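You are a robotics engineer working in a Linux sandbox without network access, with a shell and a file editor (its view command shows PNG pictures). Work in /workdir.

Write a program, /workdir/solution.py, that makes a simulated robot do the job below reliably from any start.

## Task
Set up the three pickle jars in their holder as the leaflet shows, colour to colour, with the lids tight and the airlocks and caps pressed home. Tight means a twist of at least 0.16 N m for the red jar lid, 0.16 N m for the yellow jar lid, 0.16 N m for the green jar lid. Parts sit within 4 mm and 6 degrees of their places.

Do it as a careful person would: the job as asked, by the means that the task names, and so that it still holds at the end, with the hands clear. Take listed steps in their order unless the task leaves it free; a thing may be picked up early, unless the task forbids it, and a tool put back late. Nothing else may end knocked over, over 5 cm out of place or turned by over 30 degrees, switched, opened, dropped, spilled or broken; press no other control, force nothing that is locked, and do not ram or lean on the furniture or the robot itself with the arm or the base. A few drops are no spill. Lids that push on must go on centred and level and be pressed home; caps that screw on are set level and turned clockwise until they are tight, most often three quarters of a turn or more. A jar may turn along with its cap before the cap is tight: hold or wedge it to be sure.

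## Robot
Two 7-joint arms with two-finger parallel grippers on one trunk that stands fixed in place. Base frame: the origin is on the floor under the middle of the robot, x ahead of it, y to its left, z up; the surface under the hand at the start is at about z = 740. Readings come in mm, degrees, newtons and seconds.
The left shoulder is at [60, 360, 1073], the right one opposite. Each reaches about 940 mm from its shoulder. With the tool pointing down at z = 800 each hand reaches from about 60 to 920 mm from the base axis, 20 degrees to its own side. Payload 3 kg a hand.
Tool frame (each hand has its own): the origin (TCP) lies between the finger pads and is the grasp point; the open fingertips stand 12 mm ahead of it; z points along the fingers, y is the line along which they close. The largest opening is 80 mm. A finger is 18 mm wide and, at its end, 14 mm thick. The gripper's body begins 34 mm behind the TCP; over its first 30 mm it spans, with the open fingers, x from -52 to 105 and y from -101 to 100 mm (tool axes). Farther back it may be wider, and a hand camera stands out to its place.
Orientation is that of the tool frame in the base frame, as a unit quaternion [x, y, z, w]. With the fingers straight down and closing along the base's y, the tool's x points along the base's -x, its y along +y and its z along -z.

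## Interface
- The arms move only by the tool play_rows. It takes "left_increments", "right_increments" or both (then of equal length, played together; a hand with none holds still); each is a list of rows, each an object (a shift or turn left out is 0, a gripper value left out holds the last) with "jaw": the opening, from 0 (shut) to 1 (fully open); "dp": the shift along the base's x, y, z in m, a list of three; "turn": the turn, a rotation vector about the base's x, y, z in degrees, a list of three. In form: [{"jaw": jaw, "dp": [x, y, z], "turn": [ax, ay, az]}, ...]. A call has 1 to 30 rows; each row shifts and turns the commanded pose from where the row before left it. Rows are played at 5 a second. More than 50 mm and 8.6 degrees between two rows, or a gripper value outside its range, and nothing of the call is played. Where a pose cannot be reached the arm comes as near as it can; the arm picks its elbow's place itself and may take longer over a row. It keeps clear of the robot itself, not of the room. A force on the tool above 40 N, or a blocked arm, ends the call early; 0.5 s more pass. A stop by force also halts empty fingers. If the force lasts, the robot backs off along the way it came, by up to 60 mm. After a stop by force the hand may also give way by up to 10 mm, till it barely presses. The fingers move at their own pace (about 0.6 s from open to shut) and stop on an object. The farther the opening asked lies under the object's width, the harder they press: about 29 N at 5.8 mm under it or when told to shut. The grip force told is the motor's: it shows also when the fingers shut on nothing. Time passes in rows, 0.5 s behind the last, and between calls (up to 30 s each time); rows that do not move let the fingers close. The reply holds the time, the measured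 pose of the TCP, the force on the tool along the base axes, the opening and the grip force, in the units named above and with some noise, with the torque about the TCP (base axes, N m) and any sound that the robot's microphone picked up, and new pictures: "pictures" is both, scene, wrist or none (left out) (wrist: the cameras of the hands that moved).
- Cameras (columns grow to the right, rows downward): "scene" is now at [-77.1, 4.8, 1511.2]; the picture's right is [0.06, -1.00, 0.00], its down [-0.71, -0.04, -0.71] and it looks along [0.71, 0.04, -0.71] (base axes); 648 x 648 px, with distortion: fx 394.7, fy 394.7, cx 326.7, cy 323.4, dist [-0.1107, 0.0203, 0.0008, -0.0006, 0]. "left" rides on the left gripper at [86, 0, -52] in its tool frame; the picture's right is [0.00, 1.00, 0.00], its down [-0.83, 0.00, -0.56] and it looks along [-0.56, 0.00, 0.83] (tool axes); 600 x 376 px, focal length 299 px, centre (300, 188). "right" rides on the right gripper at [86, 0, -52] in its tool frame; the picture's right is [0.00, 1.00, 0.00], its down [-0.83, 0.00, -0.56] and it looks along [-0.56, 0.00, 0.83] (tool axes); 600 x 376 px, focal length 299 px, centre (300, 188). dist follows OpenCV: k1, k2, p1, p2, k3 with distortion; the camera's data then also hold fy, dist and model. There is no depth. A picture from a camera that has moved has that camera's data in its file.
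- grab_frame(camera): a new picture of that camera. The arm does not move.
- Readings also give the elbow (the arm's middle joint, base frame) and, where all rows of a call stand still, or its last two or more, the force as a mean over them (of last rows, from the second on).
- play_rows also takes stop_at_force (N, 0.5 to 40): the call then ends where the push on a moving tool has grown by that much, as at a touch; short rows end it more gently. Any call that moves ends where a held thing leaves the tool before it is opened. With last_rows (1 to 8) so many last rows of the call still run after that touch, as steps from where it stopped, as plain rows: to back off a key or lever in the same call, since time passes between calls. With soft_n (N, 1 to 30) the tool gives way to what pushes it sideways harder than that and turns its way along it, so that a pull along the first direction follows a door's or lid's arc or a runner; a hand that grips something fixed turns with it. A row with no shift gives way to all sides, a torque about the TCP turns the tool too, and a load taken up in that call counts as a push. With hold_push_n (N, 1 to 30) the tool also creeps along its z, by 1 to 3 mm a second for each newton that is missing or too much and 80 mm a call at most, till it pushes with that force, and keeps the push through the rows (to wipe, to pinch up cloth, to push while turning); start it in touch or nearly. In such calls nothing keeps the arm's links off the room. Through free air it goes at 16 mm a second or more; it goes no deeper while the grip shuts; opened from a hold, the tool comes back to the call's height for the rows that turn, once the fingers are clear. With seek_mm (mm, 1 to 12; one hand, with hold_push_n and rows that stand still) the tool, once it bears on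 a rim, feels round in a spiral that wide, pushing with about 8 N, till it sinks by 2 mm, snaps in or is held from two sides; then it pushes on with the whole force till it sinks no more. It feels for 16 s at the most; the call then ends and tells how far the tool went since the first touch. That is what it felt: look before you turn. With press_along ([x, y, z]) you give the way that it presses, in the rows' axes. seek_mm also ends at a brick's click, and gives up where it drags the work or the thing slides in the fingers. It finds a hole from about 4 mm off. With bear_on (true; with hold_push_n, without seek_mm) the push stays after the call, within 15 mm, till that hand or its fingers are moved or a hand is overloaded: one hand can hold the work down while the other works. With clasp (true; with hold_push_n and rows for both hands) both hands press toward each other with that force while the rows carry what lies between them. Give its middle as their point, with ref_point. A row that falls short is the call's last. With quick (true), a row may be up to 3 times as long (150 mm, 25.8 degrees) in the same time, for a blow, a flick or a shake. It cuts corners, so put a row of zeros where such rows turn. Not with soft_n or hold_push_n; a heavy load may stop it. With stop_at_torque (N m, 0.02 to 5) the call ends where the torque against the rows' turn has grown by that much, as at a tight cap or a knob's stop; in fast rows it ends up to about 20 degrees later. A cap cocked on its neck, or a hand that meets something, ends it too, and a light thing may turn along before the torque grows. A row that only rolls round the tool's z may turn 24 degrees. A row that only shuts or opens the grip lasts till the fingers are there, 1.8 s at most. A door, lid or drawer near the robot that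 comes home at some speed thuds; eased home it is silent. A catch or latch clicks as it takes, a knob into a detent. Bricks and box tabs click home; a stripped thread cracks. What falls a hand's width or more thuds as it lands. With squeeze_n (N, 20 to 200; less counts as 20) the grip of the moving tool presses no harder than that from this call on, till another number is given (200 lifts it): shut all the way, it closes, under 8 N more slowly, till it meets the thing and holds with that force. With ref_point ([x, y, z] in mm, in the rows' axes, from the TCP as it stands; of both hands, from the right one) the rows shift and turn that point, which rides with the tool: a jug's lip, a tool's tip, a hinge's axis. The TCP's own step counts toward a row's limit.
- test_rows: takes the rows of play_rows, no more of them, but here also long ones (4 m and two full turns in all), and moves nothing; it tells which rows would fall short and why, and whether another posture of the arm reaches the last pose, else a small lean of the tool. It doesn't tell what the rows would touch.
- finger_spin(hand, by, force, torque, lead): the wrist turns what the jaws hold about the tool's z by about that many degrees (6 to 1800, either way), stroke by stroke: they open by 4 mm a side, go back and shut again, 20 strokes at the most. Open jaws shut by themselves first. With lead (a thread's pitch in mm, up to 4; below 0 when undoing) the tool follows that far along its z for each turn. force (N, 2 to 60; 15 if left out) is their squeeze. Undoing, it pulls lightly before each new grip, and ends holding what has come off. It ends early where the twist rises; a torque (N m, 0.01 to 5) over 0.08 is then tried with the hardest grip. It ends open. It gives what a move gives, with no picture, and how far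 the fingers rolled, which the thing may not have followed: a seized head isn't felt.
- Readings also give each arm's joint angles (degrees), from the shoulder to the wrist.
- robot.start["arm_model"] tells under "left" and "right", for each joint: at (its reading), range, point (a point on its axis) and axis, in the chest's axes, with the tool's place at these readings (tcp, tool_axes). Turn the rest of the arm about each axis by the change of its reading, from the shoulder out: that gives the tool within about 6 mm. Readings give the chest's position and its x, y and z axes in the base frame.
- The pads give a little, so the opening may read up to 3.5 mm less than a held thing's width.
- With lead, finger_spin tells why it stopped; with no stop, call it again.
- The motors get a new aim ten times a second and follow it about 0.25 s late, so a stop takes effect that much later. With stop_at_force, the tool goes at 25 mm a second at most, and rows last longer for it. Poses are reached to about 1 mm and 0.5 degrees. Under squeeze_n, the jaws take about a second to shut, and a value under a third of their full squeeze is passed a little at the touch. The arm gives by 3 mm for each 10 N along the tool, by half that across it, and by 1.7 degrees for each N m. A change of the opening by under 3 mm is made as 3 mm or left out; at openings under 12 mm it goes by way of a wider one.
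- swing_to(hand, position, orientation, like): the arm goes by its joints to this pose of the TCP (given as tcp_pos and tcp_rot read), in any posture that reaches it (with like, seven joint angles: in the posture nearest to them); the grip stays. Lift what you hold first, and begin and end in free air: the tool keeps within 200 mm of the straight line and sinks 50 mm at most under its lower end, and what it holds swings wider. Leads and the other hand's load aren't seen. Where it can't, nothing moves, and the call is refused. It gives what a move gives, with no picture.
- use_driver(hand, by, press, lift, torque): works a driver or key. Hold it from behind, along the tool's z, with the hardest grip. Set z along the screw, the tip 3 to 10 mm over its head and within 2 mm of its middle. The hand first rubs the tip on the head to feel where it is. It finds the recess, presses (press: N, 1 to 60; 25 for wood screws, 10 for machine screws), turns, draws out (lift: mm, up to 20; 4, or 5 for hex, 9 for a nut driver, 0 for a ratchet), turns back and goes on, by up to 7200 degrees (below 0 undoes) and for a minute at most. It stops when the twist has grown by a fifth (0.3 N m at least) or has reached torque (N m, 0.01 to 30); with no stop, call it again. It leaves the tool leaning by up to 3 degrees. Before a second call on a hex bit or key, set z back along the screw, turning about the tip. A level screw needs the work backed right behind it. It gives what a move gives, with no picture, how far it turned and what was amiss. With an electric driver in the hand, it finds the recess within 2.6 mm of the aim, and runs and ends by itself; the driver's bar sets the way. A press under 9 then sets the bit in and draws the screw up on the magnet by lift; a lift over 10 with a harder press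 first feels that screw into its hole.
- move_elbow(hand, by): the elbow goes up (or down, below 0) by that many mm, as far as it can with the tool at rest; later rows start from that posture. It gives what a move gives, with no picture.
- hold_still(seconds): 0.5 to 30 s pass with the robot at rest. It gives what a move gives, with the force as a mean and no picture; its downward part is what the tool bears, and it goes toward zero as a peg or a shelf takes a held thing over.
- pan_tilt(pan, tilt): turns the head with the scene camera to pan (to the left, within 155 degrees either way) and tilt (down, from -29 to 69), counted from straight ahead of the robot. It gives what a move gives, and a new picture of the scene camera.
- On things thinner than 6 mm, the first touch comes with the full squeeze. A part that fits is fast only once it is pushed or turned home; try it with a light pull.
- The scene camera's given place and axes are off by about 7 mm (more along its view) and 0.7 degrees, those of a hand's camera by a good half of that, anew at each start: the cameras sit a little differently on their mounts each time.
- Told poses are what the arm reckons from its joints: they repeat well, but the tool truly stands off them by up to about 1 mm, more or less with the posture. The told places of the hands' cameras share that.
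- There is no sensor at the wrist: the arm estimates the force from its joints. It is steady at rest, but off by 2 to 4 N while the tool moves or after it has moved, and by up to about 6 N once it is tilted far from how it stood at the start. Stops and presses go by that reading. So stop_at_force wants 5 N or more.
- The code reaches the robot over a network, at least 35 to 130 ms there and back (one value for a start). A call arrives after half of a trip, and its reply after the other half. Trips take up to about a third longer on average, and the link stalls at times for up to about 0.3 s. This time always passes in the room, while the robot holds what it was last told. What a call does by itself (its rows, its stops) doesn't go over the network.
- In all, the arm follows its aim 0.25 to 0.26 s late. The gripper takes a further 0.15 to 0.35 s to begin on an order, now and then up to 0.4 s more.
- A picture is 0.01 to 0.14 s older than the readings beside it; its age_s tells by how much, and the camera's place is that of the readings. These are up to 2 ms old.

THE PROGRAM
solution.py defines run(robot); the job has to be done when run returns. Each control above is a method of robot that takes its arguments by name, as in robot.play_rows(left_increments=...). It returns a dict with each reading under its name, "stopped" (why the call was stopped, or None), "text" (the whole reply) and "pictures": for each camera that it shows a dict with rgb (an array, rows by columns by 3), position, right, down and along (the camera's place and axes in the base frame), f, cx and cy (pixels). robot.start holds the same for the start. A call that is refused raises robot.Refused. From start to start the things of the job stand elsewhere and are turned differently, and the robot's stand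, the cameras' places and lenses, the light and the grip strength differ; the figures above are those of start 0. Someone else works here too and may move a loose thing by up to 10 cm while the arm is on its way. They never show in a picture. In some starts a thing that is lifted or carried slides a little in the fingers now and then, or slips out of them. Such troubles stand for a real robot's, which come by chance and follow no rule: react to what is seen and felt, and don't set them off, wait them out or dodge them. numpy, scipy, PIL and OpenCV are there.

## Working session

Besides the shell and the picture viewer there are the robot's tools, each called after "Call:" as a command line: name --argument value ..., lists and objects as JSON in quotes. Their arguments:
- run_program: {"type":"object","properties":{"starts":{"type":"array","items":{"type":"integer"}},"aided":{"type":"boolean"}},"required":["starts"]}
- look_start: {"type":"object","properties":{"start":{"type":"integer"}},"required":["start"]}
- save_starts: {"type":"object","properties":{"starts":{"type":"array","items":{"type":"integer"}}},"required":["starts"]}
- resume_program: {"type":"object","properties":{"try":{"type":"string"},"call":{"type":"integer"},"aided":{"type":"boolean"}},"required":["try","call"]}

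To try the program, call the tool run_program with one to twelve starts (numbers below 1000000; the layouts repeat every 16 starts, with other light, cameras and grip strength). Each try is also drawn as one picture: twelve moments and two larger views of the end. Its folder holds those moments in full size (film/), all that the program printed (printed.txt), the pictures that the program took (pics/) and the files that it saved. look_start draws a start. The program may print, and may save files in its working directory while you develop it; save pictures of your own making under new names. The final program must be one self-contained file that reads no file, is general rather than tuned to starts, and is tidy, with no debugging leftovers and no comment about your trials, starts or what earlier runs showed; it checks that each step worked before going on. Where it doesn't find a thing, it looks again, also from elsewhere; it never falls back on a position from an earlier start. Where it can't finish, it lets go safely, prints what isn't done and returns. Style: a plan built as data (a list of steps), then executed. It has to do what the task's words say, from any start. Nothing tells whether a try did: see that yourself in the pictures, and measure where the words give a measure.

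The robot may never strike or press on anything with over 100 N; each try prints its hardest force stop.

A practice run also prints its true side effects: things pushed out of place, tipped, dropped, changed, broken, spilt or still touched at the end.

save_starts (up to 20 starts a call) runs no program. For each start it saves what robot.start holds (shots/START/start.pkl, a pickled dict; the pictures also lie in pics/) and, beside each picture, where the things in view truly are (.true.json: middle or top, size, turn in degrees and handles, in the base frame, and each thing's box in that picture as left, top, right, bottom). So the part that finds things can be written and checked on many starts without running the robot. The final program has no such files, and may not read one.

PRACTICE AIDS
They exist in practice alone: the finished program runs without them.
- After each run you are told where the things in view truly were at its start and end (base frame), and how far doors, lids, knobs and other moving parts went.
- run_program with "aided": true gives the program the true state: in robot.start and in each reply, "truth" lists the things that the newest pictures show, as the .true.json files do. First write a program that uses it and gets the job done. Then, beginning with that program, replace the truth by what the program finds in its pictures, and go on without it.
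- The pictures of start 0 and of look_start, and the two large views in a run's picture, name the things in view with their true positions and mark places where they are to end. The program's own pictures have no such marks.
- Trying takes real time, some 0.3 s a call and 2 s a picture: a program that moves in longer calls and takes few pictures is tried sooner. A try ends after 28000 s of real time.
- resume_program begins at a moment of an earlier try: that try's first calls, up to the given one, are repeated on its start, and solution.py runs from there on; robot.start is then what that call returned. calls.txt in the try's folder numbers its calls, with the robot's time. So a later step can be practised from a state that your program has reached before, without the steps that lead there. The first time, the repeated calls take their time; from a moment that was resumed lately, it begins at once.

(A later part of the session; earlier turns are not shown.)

```bash
cd /workdir; cat dev/src/70_job.py
```

```text
# ---------------------------------------------------------------- handling the parts

GAP = 10.0                         # how high over its seat a part is lined up
TOUCH = 8.0                        # N
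NUDGE = 12.0                       # N, the most for pushing a part along
TWIST = 0.3                        # N m, for the lids
THREAD = 4.0                       # mm a turn
LEAST_TURN = 250.0                 # a lid that is tight sooner than this sits cocked
PRESSES = (29.0, 32.0, 35.0)       # N, for the airlocks and the caps
ATTEMPTS = 14


class Job:
    """The steps of the job, and how to go on when one goes wrong."""

    def __init__(self, robot):
        self.scene = Scene(robot)

    def take(self, part, move):
        """Grip a part and lift it; tells False if it does not lie as the move expects."""
        scene, hand, hold, planned = self.scene, move.hand, move.hold, part.pose
        scene.use(hand)
        hand.open(hold.opening)
        hand.travel(shifted(planned @ hold.tool, UP * HOVER), scene.room())
        view = hand.look(scene.things)
        if not scene.recheck(part, view):
            aim = hand.aim
            scene.search(part, [view])
            if apart(part.pose, planned)[0] < 8:
                hand.misses.append(aim)
            return False
        if np.any(np.greater(apart(part.pose, planned), (5, 5))):
            return False
        tool = part.pose @ hold.tool
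        hand.glide(shifted(tool, UP * 45))
        if hand.feel(tool, TOUCH) and hand.pose[2, 3] > tool[2, 3] + 2.5:
            self.give_up(hand, part, f"the hand met something over the {part.name}")
        widest = hold.grip.width + 3 if hold.grip.final and not hold.skew else hold.opening - 3
        if not (hand.shut() and hold.grip.width - 4.5 < hand.width < widest):
            hand.open(hold.opening)
            self.give_up(hand, part, f"the fingers did not close on the {part.name} as they should")
        hand.sounds, part.fumbles = "", 0
        hand.carry(part, hold)
        hand.rise(HOVER)
        return True

    def give_up(self, hand, part, why):
        hand.rise(HOVER)
        part.lose()
        part.fumbles += 1
        raise hand.miss(why)

    def shove(self, part, shove):
        """Push a part to where there is more room to take it."""
        scene, hand = self.scene, shove.hand
        scene.use(hand)
        hand.open(0)
        hand.travel(shifted(shove.start, UP * HOVER), scene.room())
        part.fumbles = 0
        if not hand.feel(shove.start, TOUCH) or hand.pose[2, 3] < shove.start[2, 3] + 4:
            hand.feel(shifted(hand.pose, shove.way), NUDGE)
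        gone = (hand.pose - shove.start)[:3, 3] * [1, 1, 0]
        hand.glide(between(hand.pose, shove.start, 8 / max(apart(hand.pose, shove.start)[0], 8)))
        hand.rise(HOVER)
        if np.linalg.norm(gone) < 25:
            hand.misses.append(hand.aim)
        part.pose = shifted(part.pose, gone)
        scene.search(part)

    def regard(self, hand):
        """See how the part sits in the fingers; returns the picture, and whether that bears out the grip."""
        part, view = hand.held, hand.look(self.scene.things)
        found = in_fingers(part, view)
        slight = np.all(np.less(apart(found.pose, part.pose), (4, 4)))
        if matches(found, view, 0.42 if slight else 0.6):
            part.pose = found.pose
            hand.carry(part, hand.hold)
            return view, True
        return view, part.kind == "weight" or not in_sight(part, view)

    def let_go(self, hand, opening):
        hand.open(opening)
        hand.rise(HOVER)
        return hand.look(self.scene.things)

    def set_down(self, hand, spot, slack=9.0):
        """Put the part in the hand down on the table, and see where it comes to rest.

        A touch that comes sooner than the slack allows means that the spot is not free.
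        """
        scene, part = self.scene, hand.held
        tool = spot @ hand.hold.tool
        hand.travel(shifted(tool, UP * 30), scene.room())
        self.regard(hand)
        if np.isfinite(scene.planner(part).table(hand, [hand.hold], shifted(spot, UP * 4))[0][0, 0]):
            tool = spot @ hand.hold.tool
            hand.travel(shifted(tool, UP * 30), scene.room())
        hand.feel(shifted(tool, -UP * 6), TOUCH)
        if hand.pose[2, 3] > tool[2, 3] + slack:
            hand.rise(HOVER)
            raise hand.miss(f"something is in the way where the {part.name} was to be put down")
        part.pose, opening = spot, hand.hold.opening
        if part.shape.disc and abs(lean(spot) - 90) < 5:
            opening = hand.width + 8           # the fingers keep it from rolling off
        view = self.let_go(hand, opening)
        if not scene.recheck(part, view):
            scene.search(part, [view])

    def line_up(self, hand):
        """Bring the part in the hand right over its seat; returns the tool's pose that seats it."""
        scene, part, side = self.scene, hand.held, None
        for _ in range(6):
            side = side or scene.planner(part).side(hand, hand.hold)
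            if np.isinf(side.cost):
                raise Trouble(f"the {part.name} cannot be seated as it is held")
            aim = scene.home(part) @ side.spot @ hand.hold.tool
            hand.travel(shifted(aim, UP * (part.shape.seat.depth + GAP)), scene.room())
            view, borne_out = self.regard(hand)
            if not borne_out:
                raise hand.miss(f"the {part.name} does not show in the fingers as it should")
            scene.recheck_holder(hand, view)
            host = scene.hosts(part)[-1]
            if host.kind in ("jar", "lid"):
                host.pose = at_height(fitted(host, [view], SEATED, (3, 2, 2)).pose, host.pose[2, 3])
            tool = scene.home(part) @ side.spot @ hand.hold.tool
            if np.all(np.less(apart(tool, aim), (2.5, 2.5))):
                return tool
            if np.any(np.greater(apart(tool, aim), (8, 8))):
                side = None
        raise hand.miss(f"the {part.name} could not be lined up with its seat")

    def lower(self, hand, tool):
        """Lower the part in the hand into its seat; tells whether it went in."""
        part = hand.held
        seat = part.shape.seat
        hand.glide(shifted(tool, UP * (seat.depth + 3)))
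        if part.kind == "weight":
            tips = apply(tool, finger_points(hand.width))[:, 2].min()
            tool = shifted(tool, UP * (self.scene.hosts(part)[-1].points[:, 2].max() + 1 - tips))
            hand.feel(tool, TOUCH, 3)
        else:
            hand.feel(shifted(tool, -UP * 3), TOUCH, 3)
        if hand.pose[2, 3] > tool[2, 3] + seat.proud:
            hand.play([{}] * 2, hold_push_n=TOUCH, seek_mm=4, press_along=[0, 0, -1])
        return hand.pose[2, 3] <= tool[2, 3] + seat.proud

    def seat(self, hand):
        """Put the part in the hand into its seat, pressing it home if it snaps in."""
        scene, part = self.scene, hand.held
        for _ in range(3):
            tool = self.line_up(hand)
            if self.lower(hand, tool):
                break
            hand.rise(tool[2, 3] + part.shape.seat.depth + GAP - hand.pose[2, 3])
        else:
            raise hand.miss(f"the {part.name} does not go into its seat")
        if part.kind in ("airlock", "cap") and "snap" not in hand.sounds:
            if not hand.push(PRESSES[0]) and "snap" not in hand.sounds:
                hand.rise(HOVER + 30)
                scene.search_holder()
                raise Trouble(f"nothing bore the push on the {part.name}")
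        self.leave_seated(hand, tool)

    def leave_seated(self, hand, tool):
        """Let go of a part in its seat. A clear airlock hardly shows there; it is felt for later."""
        scene, part = self.scene, hand.held
        part.pose, part.placed, part.fast = tool @ hand.grasp, True, "snap" in hand.sounds
        view = self.let_go(hand, hand.hold.opening)
        if not (part.fast or part.kind == "airlock" or scene.shows_seated(part, view)):
            scene.search(part)

    def relay(self, part, move):
        if self.take(part, move):
            self.set_down(move.hand, move.spot)

    def bring(self, part):
        """Get a part into its seat, by way of the table where that takes another grip."""
        for _ in range(8):
            self.scene.find_lost()
            if part.placed:
                return
            move = self.scene.planner(part).choose()
            if np.isinf(move.cost):
                part.lose()
                raise Trouble(f"no way was found to bring the {part.name} to its seat")
            if isinstance(move, Shove):
                self.shove(part, move)
            elif move.spot is not None:
                self.relay(part, move)
            elif self.take(part, move):
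                self.seat(move.hand)
        raise Trouble(f"the {part.name} did not reach its seat")

    def come_over(self, part, height, opening):
        """Bring a hand over a seated part; returns it and its pose with the TCP so high over the part's foot."""
        scene = self.scene
        hold = Hold(part.shape.grips[0], pose_of(UP * height, pointing()), opening, 0)
        move = cheapest(scene.planner(part).side(hand, hold) for hand in scene.hands)
        if np.isinf(move.cost):
            raise Trouble(f"no hand gets over the {part.name}")
        scene.use(move.hand)
        move.hand.open(opening)
        move.hand.travel(shifted(scene.home(part) @ move.spot @ hold.tool, UP * 30), scene.room())
        scene.recheck_holder(move.hand, move.hand.look(scene.things))
        return move.hand, replace(hold, tool=move.spot @ hold.tool)

    def tighten(self, lid):
        """Turn a lid till it is tight; one that jams high on the neck is taken off and set on anew."""
        scene = self.scene
        hand, hold = self.come_over(lid, 18.5, 76)
        hand.feel(scene.home(lid) @ hold.tool, TOUCH)
        rolled, stopped = 0.0, None
        while not stopped and rolled < 1000:
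            stopped = hand.call("finger_spin", hand=hand.name, by=540, force=25, torque=TWIST, lead=THREAD)
            rolled += max(hand.readings["fingers rolled"], 90)
        view = self.let_go(hand, hold.opening)
        height = fitted(lid.at(scene.home(lid)), [view], UP_THE_NECK).pose[2, 3] - scene.home(lid)[2, 3]
        if not scene.shows_seated(lid, view):
            scene.search(lid)
        elif "torque" in (stopped or "") and (rolled > LEAST_TURN or height < 2):
            lid.fast = True
        else:
            self.unscrew(hand, hold, lid, rolled)

    def unscrew(self, hand, hold, lid, rolled):
        """Undo a lid and seat it again."""
        tool = self.scene.home(lid) @ hold.tool
        hand.travel(shifted(tool, UP * 30), self.scene.room())
        hand.feel(tool, TOUCH)
        hand.call("finger_spin", hand=hand.name, by=-rolled - 90, force=25, torque=2 * TWIST, lead=-THREAD)
        hand.shut()
        lid.pose, lid.placed = hand.pose @ inverse(pose_of(UP * 13.5, pointing())), False
        hand.carry(lid, hold)
        if hand.feel(shifted(hand.pose, UP * 20), TOUCH, 2):
            lid.placed = True
            self.let_go(hand, hold.opening)
            raise Trouble(f"the {lid.name} does not come off")
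        self.seat(hand)

    def press_home(self, part):
        """Press on a part's top with the fingertips till it snaps in, or bears the hardest push at home."""
        hand, hold = self.come_over(part, part.shape.height + 12, 12)
        tool, hand.sounds = self.scene.home(part) @ hold.tool, ""
        hand.feel(shifted(tool, -UP * 3), TOUCH, 3)
        for force in PRESSES[1:]:
            if "snap" not in hand.sounds:
                hand.push(force)
        home = "snap" in hand.sounds or abs(hand.pose[2, 3] - tool[2, 3]) < 2.5
        hand.rise(HOVER)
        if home:
            part.fast = True
        else:
            self.scene.search(part)

    # The steps of the plan.

    def survey(self):
        self.scene.survey()

    def make_room(self):
        """Fetch forward the parts that will be hard to get at once the holder is filled."""
        scene = self.scene
        hemmed = [part for part in scene.parts.values() if scene.planner_in_turn(part).difficulty > 2 * EASY]
        for _ in range(3 * len(hemmed)):
            scene.find_lost()
            gains = [(scene.planner(part).difficulty, scene.planner_in_turn(part).difficulty, part) for part in hemmed]
            gains = [(now, part) for now, later, part in gains if later > max(now + 1, 2 * EASY)]
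            if not gains:
                break
            part = min(gains, key=lambda gain: gain[0])[1]
            move = scene.planner(part).detour(scene.planner_in_turn(part))
            if np.isinf(move.cost):
                hemmed.remove(part)
            else:
                self.relay(part, move)

    def set_in(self, part):
        self.bring(part)
        part.fast = True

    def screw_on(self, lid):
        self.bring(lid)
        if not lid.fast:
            self.tighten(lid)

    def push_on(self, part):
        self.bring(part)
        if not part.fast:
            self.press_home(part)

    def inspect(self):
        """Look at the finished jars; a cap that does not show in its seat is searched for."""
        scene = self.scene
        point = scene.holder.middle + UP * 150
        views = scene.look_round(scene.watcher(point), point, INSPECTION)
        for colour in COLOURS:
            cap = scene.parts["cap", colour]
            if not any(scene.shows_seated(cap, view) for view in views):
                scene.search(cap)

    # Going on after a trouble.

    def empty_hands(self):
        """Put down what the hands hold; what is already in its seat is left there."""
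        for hand in self.scene.hands:
            part = hand.held
            if part is None:
                continue
            if self.scene.in_seat(part):
                self.leave_seated(hand, hand.pose)
                continue
            move = self.scene.planner(part).put_away(hand, hand.hold)
            if np.isinf(move.cost):
                raise Trouble(f"there is no place to put the {part.name} down")
            self.set_down(hand, move.spot, np.inf)

    def attempt(self, words, *actions):
        """Do some actions; tells whether they went through without a trouble."""
        try:
            for action in actions:
                action()
        except Trouble as trouble:
            print(f"{words}: {trouble}")
            return False
        return True

    def withdraw(self):
        """Let go of everything and take the hands clear; what finds no place is lowered till it rests."""
        any(self.attempt("let go", self.empty_hands) for _ in range(3))
        for hand in self.scene.hands:
            if hand.held:
                self.attempt("let go", partial(hand.feel, at_height(hand.pose, TABLE), TOUCH),
                             partial(self.let_go, hand, hand.hold.opening))
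        for hand in self.scene.hands:
            any(self.attempt("withdraw", partial(self.scene.park, hand)) for _ in range(3))


# ---------------------------------------------------------------- the plan

@dataclass(frozen=True)
class Step:
    words: str
    action: Callable
    parts: tuple = ()


STAGES = {
    "jar": ("stand the {} jar in its pocket", Job.set_in),
    "weight": ("put a weight into the {} jar", Job.set_in),
    "lid": ("screw the {} lid on tight", Job.screw_on),
    "airlock": ("press the {} airlock into its lid", Job.push_on),
    "cap": ("press the {} cap onto its airlock", Job.push_on),
}

PLAN = [Step("find the things", Job.survey),
        Step("fetch forward what the jars would hem in", Job.make_room),
        *[Step(STAGES[kind][0].format(colour), STAGES[kind][1], ((kind, colour),)) for kind, colour in ORDER],
        Step("look the jars over", Job.inspect)]


def run(robot):
    job, tries, finished = Job(robot), Counter(), set()
    scene = job.scene

    def undone():
        return [step for step in PLAN
                if step not in finished or not all(scene.parts[key].fast for key in step.parts)]

    while undone() and tries[undone()[0]] < ATTEMPTS:
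        step = undone()[0]
        tries[step] += 1
        stock = [scene.take_stock] if tries[step] % 4 == 0 else []
        mend = [job.empty_hands, *stock, scene.find_lost] if finished else []
        if job.attempt(step.words, *mend, partial(step.action, job, *[scene.parts[key] for key in step.parts])):
            finished.add(step)
    job.withdraw()
    print("Not done: " + "; ".join(step.words for step in undone()) if undone() else "All three jars are set up.")
```

```bash
cd /workdir; cat dev/src/40_hand.py; cat dev/src/60_scene.py
```

```text
# ---------------------------------------------------------------- a hand

class Trouble(Exception):
    """Something did not go as meant; the step has to be taken up anew."""


ROW = (48.0, 8.3)                  # the longest row: mm, degrees
GENTLE_ROW = (24.0, 7.0)
SINKING = 15.0                     # the most that a row goes down, so that a bump stays light
HIGH = 1100.0                      # a height of the TCP that is above everything
OVER_JARS = TABLE + 130            # an empty hand travels above this, as things may have been moved


def between(a, b, share):
    turn = rotation_vector(b[:3, :3] @ a[:3, :3].T) * share
    return pose_of(a[:3, 3] + (b - a)[:3, 3] * share,
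                   Rotation.from_rotvec(turn, degrees=True).as_matrix() @ a[:3, :3])


def line(a, b, row):
    """The poses from a (left out) to b, no more than a row apart."""
    count = max(1, int(np.ceil(max(np.divide(apart(a, b), row)) - 1e-6)))
    return [between(a, b, k / count) for k in range(1, count + 1)]


def rows_through(start, poses):
    return [{"dp": ((b - a)[:3, 3] / 1000).tolist(), "turn": rotation_vector(b[:3, :3] @ a[:3, :3].T).tolist()}
            for a, b in zip([start, *poses], poses)]


class Hand:
    """One arm with its gripper and its camera."""

    def __init__(self, robot, name):
        self.robot, self.name = robot, name
        self.side = 1 if name == "left" else -1
        self.arm, self.eye = Arm(robot.start, name), Eye()
        self.readings = robot.start
        self.parking = pose_of((350, 500 * self.side, HIGH), pointing())
        self.held, self.hold, self.grasp = None, None, None            # what it holds, and how
        self.sounds = ""           # what was heard since the hand last took a thing
        self.aim = self.pose       # where it last set out for
        self.misses = []           # the aims that turned out badly

    @property
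    def pose(self):
        return pose_of(self.readings[f"{self.name}_tcp_pos"],
                       Rotation.from_quat(self.readings[f"{self.name}_tcp_rot"]).as_matrix())

    @property
    def width(self):
        return self.readings[f"{self.name}_width"]

    @property
    def angles(self):
        return np.radians(self.readings[f"{self.name}_joint angles"])

    @property
    def parked(self):
        return apart(self.pose, self.parking)[0] < 20

    @property
    def row(self):
        return GENTLE_ROW if self.held else ROW

    def row_between(self, a, b):
        drop = max(a[2, 3] - b[2, 3], 1e-6)
        return min(self.row[0], SINKING * max(apart(a, b)[0] / drop, 1)), self.row[1]

    def miss(self, why):
        """The trouble to raise when the present aim turns out badly; later plans shun that aim."""
        self.misses.append(self.aim)
        return Trouble(why)

    def call(self, control, **arguments):
        """Run a control; returns why it stopped early, if it did."""
        try:
            self.readings = getattr(self.robot, control)(**arguments)
        except self.robot.Refused as refusal:
            raise self.miss(f"{control} was refused: {refusal}") from refusal
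        self.sounds += " ".join(text for text in self.readings["text"].splitlines() if text.startswith("heard"))
        stopped = self.readings["stopped"]
        if self.held:
            self.held.pose = self.pose @ self.grasp
            if self.width < 4 or "left the tool" in (stopped or ""):
                thing, self.held = self.held, None
                thing.lose()
                raise Trouble(f"the {thing.name} slipped out of the fingers")
        return stopped

    def carry(self, thing, hold):
        """Note that a thing is in the fingers, where its pose says."""
        self.held, self.grasp = thing, inverse(self.pose) @ thing.pose
        self.hold = replace(hold, tool=inverse(self.grasp))

    @property
    def bulk(self):
        """Points all over the hand and its load."""
        points = [BODY_POINTS, finger_points(self.width)]
        if self.held:
            points.append(self.hold.swept(self.held.shape.solid))
        return np.concatenate(points)

    def play(self, rows, **options):
        return self.call("play_rows", **{f"{self.name}_increments": rows}, **options)

    def look(self, things):
        picture = self.robot.grab_frame(camera=self.name)["pictures"][self.name]
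        things = [replace(thing) if thing is self.held else thing for thing in things]
        return View(picture, self.eye, self.pose, self.width, things)

    def open(self, opening):
        self.held = None
        if abs(self.width - opening) > 2:
            self.play([{"jaw": min(opening / 80, 1.0)}])

    def shut(self):
        """Close the fingers; tells whether nothing stopped the call."""
        return not self.play([{"jaw": 0.0}], squeeze_n=200)

    def follow(self, poses, **options):
        """Go through the poses as far as the arm gets; tells whether that is to their end."""
        while poses:
            poses = [pose for a, b in zip([self.pose, *poses], poses) for pose in line(a, b, self.row_between(a, b))]
            part, poses = poses[:30], poses[30:]
            stopped = self.play(rows_through(self.pose, part), **options)
            if stopped and "stop_at_force" not in options:
                raise self.miss(stopped)
            if stopped or apart(self.pose, part[-1])[0] > 8:
                return False
        return True

    def go(self, poses):
        if not self.follow(poses):
            raise self.miss(f"the {self.name} arm fell short of its aim")

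    def glide(self, pose):
        distance, angle = apart(self.pose, pose)
        if distance > 0.5 or angle > 0.3:
            self.go([pose])

    def feel(self, pose, force, step=5.0):
        """Go slowly to a pose, and slower yet at the end; tells whether the push grew by that force."""
        near = between(pose, self.pose, 12 / max(apart(self.pose, pose)[0], 12))
        poses = line(self.pose, near, (step, 2.0)) + line(near, pose, (min(step, 2.0), 2.0))
        return not self.follow(poses, stop_at_force=force)

    def push(self, force):
        """Push straight down with a force; tells whether something bore it."""
        return self.feel(shifted(self.pose, -UP * 28), force, 1)

    def column(self, pose, top):
        """Poses from one straight up to a height, drawn in only where the arm runs out of reach."""
        heights = np.linspace(pose[2, 3], top, int(abs(top - pose[2, 3]) // self.row[0]) + 2)
        limit = max(712.0, self.arm.stretch(pose) + 4)
        return [pose] + [self.arm.drawn_in(at_height(pose, z), min(limit, 718.5)) for z in heights[1:]]

    def rise(self, by):
        self.follow(self.column(self.pose, self.pose[2, 3] + by)[1:])

    def lift_elbow(self):
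        """The arm picks its elbow's place itself; bring it up again if it has sagged."""
        angles = np.r_[[self.angles], self.arm.solve(self.pose[None])[0]]
        present, highest = self.arm.chain(angles)[1][:, 3, 2]
        if present < highest - 15:
            self.call("move_elbow", hand=self.name, by=200)

    def reaches(self, poses):
        """Ask the robot whether its arm can go through these poses."""
        poses = poses[::-int(np.ceil(len(poses) / 30))][::-1]
        try:
            reply = self.robot.test_rows(**{f"{self.name}_increments": rows_through(self.pose, poses)})
        except self.robot.Refused:
            return False
        return not any("fall short" in key for key in reply)

    def swing(self, pose):
        angles = self.arm.solve(pose[None])[0][0]
        stopped = self.call("swing_to", hand=self.name, position=pose[:3, 3].tolist(),
                            orientation=Rotation.from_matrix(pose[:3, :3]).as_quat().tolist(),
                            like=np.degrees(angles).tolist())
        if stopped:
            raise self.miss(stopped)

    def traverse(self, goal, height):
        """Level poses from over the hand to over the goal, turning the way that the wrist allows."""
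        start = self.pose
        angles = np.linspace(self.angles, self.arm.solve(goal[None])[0][0], 16)
        across = self.arm.chain(angles)[0][:, :3, 1]
        yaw = wrapped(np.diff([heading(y) for y in (start[:3, 1], *across, goal[:3, 1])])).sum()
        first = at_height(start, height)
        last = at_height(pose_of(goal[:3, 3], turned(-yaw) @ goal[:3, :3]), height)
        distance, tilt = apart(first, last)
        shares = np.linspace(0, 1, int(max(distance / self.row[0], (abs(yaw) + tilt) / self.row[1])) + 2)
        poses = [between(first, last, share) for share in shares]
        limit = max(705.0, *(self.arm.stretch(end) + 1 for end in (start, goal)))
        return [self.arm.drawn_in(pose_of(pose[:3, 3], turned(yaw * share) @ pose[:3, :3]), limit)
                for pose, share in zip(poses, shares)]

    def travel(self, goal, room):
        """Go to a pose by the lowest way that clears the room."""
        start, points, self.aim = self.pose, self.bulk, goal
        distance, angle = apart(start, goal)
        if distance < 15 and angle < 6:
            return self.glide(goal)
        floor = TABLE if self.held or np.linalg.norm((goal - start)[:2, 3]) < 40 and angle < 20 else OVER_JARS
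        lowest = max(start[2, 3], goal[2, 3])
        for height in (*np.arange(lowest, max(lowest, HIGH) + 60, 20), *np.arange(lowest - 40, start[2, 3], -40)):
            level = self.traverse(goal, height)
            dense = np.array([level[0]] + [pose for a, b in zip(level, level[1:]) for pose in line(a, b, (16, 6))])
            legs = np.array(line(start, level[0], (12, 6)) + line(goal, level[-1], (12, 6)))
            swept = apply(dense, points)
            if (swept[..., 2].min() > floor and room.clear(swept, 18).all()
                    and room.clear(apply(legs, points), 2).all()
                    and room.clear(self.arm.limbs(self.arm.solve(dense)[0]), LIMB_RADIUS + 30).all()
                    and self.reaches(level + [goal])):
                self.glide(level[0])
                self.go(level[1:])
                self.lift_elbow()
                return self.glide(goal)
        self.vault(goal)

    def vault(self, goal):
        """Go to a pose by a swing of the joints, high over the things."""
        if self.pose[2, 3] < HIGH - 10:
            self.rise(HIGH - self.pose[2, 3])
        if self.pose[2, 3] < HIGH - 30:
            raise self.miss(f"the {self.name} arm does not get high enough to swing")
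        descent = self.column(goal, max(goal[2, 3], HIGH))[::-1]
        self.swing(self.arm.drawn_in(descent[0], 690))
        self.go(descent)


# ---------------------------------------------------------------- keeping track of the things

KINDS = ("jar", "weight", "lid", "airlock", "cap")
ORDER = tuple(product(KINDS, ("yellow", "red", "green")))              # the middle jar first
OVERVIEW = ((340, 420), (610, 420), (610, 140), (340, 140))            # x, and y to the hand's side
CALIBRATION = ((0, -15, 330), (-90, 0, 330), (180, 0, 330), (180, 25, 260), (90, 0, 330), (0, 0, 290))
FROM_AFAR = ((0, -15, 340), (180, 15, 340))
FROM_NEAR = ((0, -10, 170), (180, 15, 170), (90, 0, 170))
FROM_ASIDE = ((-50, 20, 170), (50, 20, 170), (-130, 20, 170), (130, 20, 170), (0, 25, 170))
AT_A_SEAT = ((0, 5, 150), (0, -25, 190), (50, -25, 190), (70, 15, 160))
INSPECTION = ((0, -20, 260), (50, -20, 260), (-50, -20, 260))
SUPPORTS = (TABLE, TABLE + 18, TABLE + 34)                             # the table, the rack, the holder


class Scene:
    """Where the things are, and the looking that finds it out."""

    def __init__(self, robot):
        self.hands = [Hand(robot, name) for name in HANDS]
        self.holder, self.rack, self.leaflet = Thing("holder"), Thing("rack"), Thing("leaflet")
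        self.parts = {key: Thing(*key) for key in ORDER}
        self.things = [self.holder, self.rack, self.leaflet, *self.parts.values()]

    def room(self):
        return Room([thing for thing in self.things if all(thing is not hand.held for hand in self.hands)])

    def hosts(self, part):
        """What a part comes to sit on, from the holder up."""
        kind = part.shape.seat.host
        if kind == "holder":
            return [self.holder]
        host = self.parts[kind, part.colour]
        return self.hosts(host) + [host]

    def home(self, part):
        """A part's pose when it is seated."""
        host = self.hosts(part)[-1]
        if host is self.holder:
            return host.pose @ pose_of((POCKET[part.colour], 0, part.shape.seat.height))
        return (host.pose if host.placed else self.home(host)) @ pose_of(UP * part.shape.seat.height)

    def planner(self, part):
        return Planner(self.hands, self.things, part, self.hosts(part), self.home(part))

    def planner_in_turn(self, part):
        """A planner for the time when all parts before this one are seated."""
        earlier = ORDER[:ORDER.index(part.key)]
        things = [replace(thing, pose=self.home(thing), placed=True) if thing.key in earlier else thing
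                  for thing in self.things]
        return Planner(self.hands, things, part, self.hosts(part), self.home(part))

    def park(self, hand):
        if not hand.parked:
            hand.travel(hand.parking, self.room())

    def use(self, hand):
        """Get the other hand out of this one's way."""
        for other in self.hands:
            if other is not hand:
                self.park(other)

    def watcher(self, point):
        """The hand to look at a point with: an empty one, and the nearer one of two."""
        return min(self.hands, key=lambda hand: (bool(hand.held), np.linalg.norm(point - hand.arm.shoulder)))

    def picture_from(self, hand, pose):
        """A picture from a pose, in a list; the list is empty if the hand does not get there."""
        try:
            hand.travel(pose, self.room())
        except Trouble as trouble:
            print(f"look: {trouble}")
            return []
        return [hand.look(self.things)]

    def overview(self, hand, yaw=0):
        self.use(hand)
        views = []
        for x, y in OVERVIEW:
            ahead = 150 * (1 - np.cos(np.radians(yaw))) / 2
            pose = hand.arm.drawn_in(pose_of((x + ahead, y * hand.side + 30, HIGH), pointing(yaw)))
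            views += self.picture_from(hand, pose)
        return views

    def viewpoint(self, hand, point, stance, earlier):
        """A free pose, as near to a stance as may be, from which the hand's camera sees a point anew."""
        (yaw, tilt, distance), room = stance, self.room()
        changes = corners((0, -30, 30, -60, 60), (0, -15, -30), range(0, 300, 20))
        rotations = [pointing(heading(point - hand.arm.shoulder) + yaw + more[0], tilt + more[1]) for more in changes]
        poses = np.array([hand.arm.drawn_in(pose_of(point + UP * up - turn @ (CAMERA + distance * CAMERA_ALONG), turn))
                          for turn, up in zip(rotations, changes[:, 2])])
        angles, missed = hand.arm.solve(poses)
        bulk = apply(poses, hand.bulk)
        floor = TABLE + 12 + max([part.shape.height for part in self.parts.values() if not part.placed], default=0)
        free = (room.clear(bulk, 36) & room.clear(hand.arm.limbs(angles), LIMB_RADIUS + 30)
                & (bulk[..., 2].min(1) > floor) & (missed < 1) & (hand.arm.leeway(angles) > 8))
        sights = apply(poses, CAMERA[None]) - point
        hidden = ~room.clear(point + sights * np.linspace(45 / distance, 1, 30)[:, None], 0)
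        costs = abs(changes) @ (1 / 30, 1 / 15, 1 / 20) + 4 * hidden
        for view in earlier:
            costs += 3 * (np.linalg.norm(point + sights[:, 0] - view.camera[:3, 3], axis=1) < 45)
        return poses[np.argmin(np.where(free, costs, np.inf))] if free.any() else None

    def look_round(self, hand, point, stances):
        """Pictures of a point from several sides, each given as (yaw, tilt, distance)."""
        self.use(hand)
        if not hand.held:
            hand.open(80)
        views = []
        for stance in stances:
            pose = self.viewpoint(hand, point, stance, views)
            if pose is not None:
                views += self.picture_from(hand, pose)
        return views

    def adopt(self, things, views, anyhow=False, least=0.2):
        """Give things the poses that the pictures bear out best; tells whether all got one."""
        found = {}
        for thing in things:
            look = thing.kind if thing.kind == "weight" else thing.key
            if look not in found:
                found[look] = candidates(thing, views, *((thing.shape.rests, SUPPORTS) if anyhow else ()))
        offers = [(weight, thing, guess) for thing in things
                  for weight, guess in found[thing.kind if thing.kind == "weight" else thing.key]]
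        for thing in things:
            thing.pose = None
        for weight, thing, guess in sorted(offers, key=lambda offer: -offer[0]):
            if thing.pose is None and weight > least:
                foot = np.r_[guess.middle[:2], guess.points[:, 2].min() + 4]
                if "holder" in thing.kind or self.room().clear(foot[None], 0):
                    thing.pose = guess.pose
        return all(thing.pose is not None for thing in things)

    def survey(self):
        """Find the things, and learn how the cameras sit."""
        for hand in self.hands:
            hand.open(80)
            hand.glide(at_height(hand.pose, HIGH))
        views = []
        for yaw in (0, 180):
            for hand in self.hands:
                seen = self.overview(hand, yaw)
                hand.eye.table = np.median([np.median(log_colours(view.rgb)[:270], (0, 1)) for view in seen], 0)
                views += seen
            self.leaflet.pose = find_leaflet(views)
            bold = [self.holder] + [part for part in self.parts.values() if part.kind in ("jar", "lid", "cap")]
            self.adopt(bold, views, least=-np.inf)
            if self.holder.pose is not None:
                break
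        else:
            raise Trouble("the holder is nowhere to be seen")
        for hand in reversed(self.hands):
            views += self.look_round(hand, self.holder.middle, CALIBRATION)
        calibrate([thing for thing in bold if thing.pose is not None], views)
        self.adopt([self.rack, *self.parts.values()], views)
        self.leaflet.pose = find_leaflet(views)
        self.find_lost()
        for colour in COLOURS:
            self.parts["jar", colour].lettering = sharpest_lettering(self.parts["jar", colour], views)

    def find_lost(self):
        for part in 2 * list(self.parts.values()):
            if part.pose is None:
                self.search(part)
        if any(part.pose is None for part in self.parts.values()):
            raise Trouble("the parts do not stay where they were seen")

    def review(self, views):
        """Give up the places of the loose parts that should show in these pictures and don't."""
        for part in self.parts.values():
            if part.pose is not None and not part.placed and all(part is not hand.held for hand in self.hands):
                near = [view for view in views if in_sight(part, view) and view.local(part.middle)[2] < 450]
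                found = fitted(part, near, FROM_CLOSE, WIDE_REACHES)
                if len(near) > 1 and not any(matches(found, view, 0.3) for view in near):
                    part.lose()

    def take_stock(self):
        """Look over the whole table for parts that have moved unnoticed."""
        self.review([view for hand in self.hands for view in self.overview(hand)])

    def looks(self, trace, views=()):
        """More and more pictures: those at hand, then of a last place, then of the whole table."""
        seen = list(views)
        yield seen
        if trace is not None:
            seen += self.look_round(self.watcher(trace), trace, FROM_AFAR)
            yield seen
        for yaw, hand in product((0, 180, 90), self.hands):
            seen += self.overview(hand, yaw)
            yield seen

    def search(self, part, views=()):
        """Look for a part that is not where it was."""
        part.lose()
        if part.trace is not None and self.found_in_seat(part):
            return
        examined = []
        for seen in self.looks(part.trace, views):
            points = [part.middle] if self.adopt([part], seen, anyhow=True) else []
            part.pose = None
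            points += sightings(part, seen, self.room()) if len(seen) > 1 else []
            fresh = [point for point in points if all(np.linalg.norm(point - old) > 15 for old in examined)]
            for point in spaced(fresh, 40)[:2]:
                examined.append(point)
                if self.examine(part, point):
                    return
        raise Trouble(f"the {part.name} is nowhere to be seen")

    def examine(self, part, point):
        """Look closely at a point; tells whether the part is there, and notes how it lies."""
        hand = self.watcher(point)
        views = self.look_round(hand, point, FROM_NEAR)
        self.review(views)
        offers = [part.at(part.pose)] if self.adopt([part], views, anyhow=True) else []
        part.pose = None
        room = self.room()
        for middle in sightings(part, views, room)[:2]:
            offers += tumbled(part, views, middle)
        best = max(offers, key=lambda offer: evidence(offer, views) * likelihood(offer, room), default=None)
        if best is None or evidence(best, views) < 0.13 * max(len(views), 2):
            return False
        part.pose = righted(best, views).pose
        if part.kind in ("lid", "cap") or part.kind == "jar" and lean(part.pose) > 20:
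            for stance in FROM_ASIDE:
                if abs(sum(right_way_round(part, view) for view in views)) < 0.9:
                    views += self.look_round(hand, part.middle, [stance])
        part.pose = at_rest(righted(part, views), views).pose
        if self.in_seat(part):
            part.pose, part.placed = self.home(part), True
        return True

    def in_seat(self, part):
        off = (part.pose - self.home(part))[:3, 3]
        return (all(host.placed for host in self.hosts(part)[1:]) and lean(part.pose) < 10
                and np.linalg.norm(off[:2]) < 6 and abs(off[2]) < part.shape.seat.proud + 1)

    def found_in_seat(self, part):
        """Look whether a part that was lost over its seat has ended up in it."""
        if not all(host.placed for host in self.hosts(part)[1:]):
            return False
        seated = replace(part, pose=self.home(part), placed=True)
        if np.linalg.norm((seated.middle - part.trace)[:2]) > 70:
            return False
        part.pose = seated.pose
        part.placed = any(self.shows_seated(part, view) for stance in AT_A_SEAT
                          for view in self.look_round(self.watcher(seated.middle), seated.middle, [stance]))
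        if not part.placed:
            part.pose = None
        return part.placed

    def shows_seated(self, part, view):
        """Whether a picture shows a part in its seat, be it home or merely set in."""
        home = self.home(part)
        if part.kind == "weight":
            return shows_in_jar(part.at(home), view)
        for proud in (0, part.shape.seat.proud / 2):
            found = fitted(part.at(shifted(home, UP * proud)), [view], FROM_CLOSE)
            if matches(found, view) and np.linalg.norm((found.pose - home)[:2, 3]) < 4.5:
                return True
        return False

    def recheck(self, part, view):
        """Lay a loose part on its edges in a close picture; tells False if it fails to show there."""
        found = fitted(part, [view], FROM_CLOSE, WIDE_REACHES)
        if not matches(found, view):
            return not in_sight(part, view)
        part.pose = at_height(found.pose, part.pose[2, 3])
        return right_way_round(part, view) > -0.8

    def recheck_holder(self, hand, view):
        """The same for the holder with what is fast in it. If it is gone, it is searched for."""
        plain = [self.holder] + [part for part in self.parts.values() if part.fast and part.kind in ("jar", "lid")]
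        move = best_move(plain, [view], IN_STACK, pose_of(self.holder.middle), WIDE_REACHES)
        shares = [share for thing in plain for share in patch_shares(thing.at(move @ thing.pose), view)]
        overall, count = pooled(shares)
        if overall > 0.45 or any(share > 0.7 and number >= 25 and tint.startswith(COLOURS)
                                 for tint, number, share in shares):
            self.move_holder(move @ self.holder.pose)
        elif count >= 40:
            trouble = hand.miss("the holder did not show where it had been")
            self.search_holder()
            raise trouble

    def search_holder(self):
        """Look for the holder; jars that stand in it hide its outline, so their labels count instead."""
        filled = any(part.placed for part in self.parts.values())
        found = Thing("filled holder" if filled else "holder")
        for seen in self.looks(self.holder.middle):
            if self.adopt([found], seen):
                closer = self.look_round(self.watcher(found.middle), found.middle, FROM_AFAR)
                if self.adopt([found], closer):
                    return self.move_holder(found.pose)
        raise Trouble("the holder is nowhere to be seen")

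    def move_holder(self, pose):
        move = at_height(pose, TABLE) @ inverse(self.holder.pose)
        for thing in (self.holder, *[part for part in self.parts.values() if part.placed]):
            thing.pose = move @ thing.pose
```

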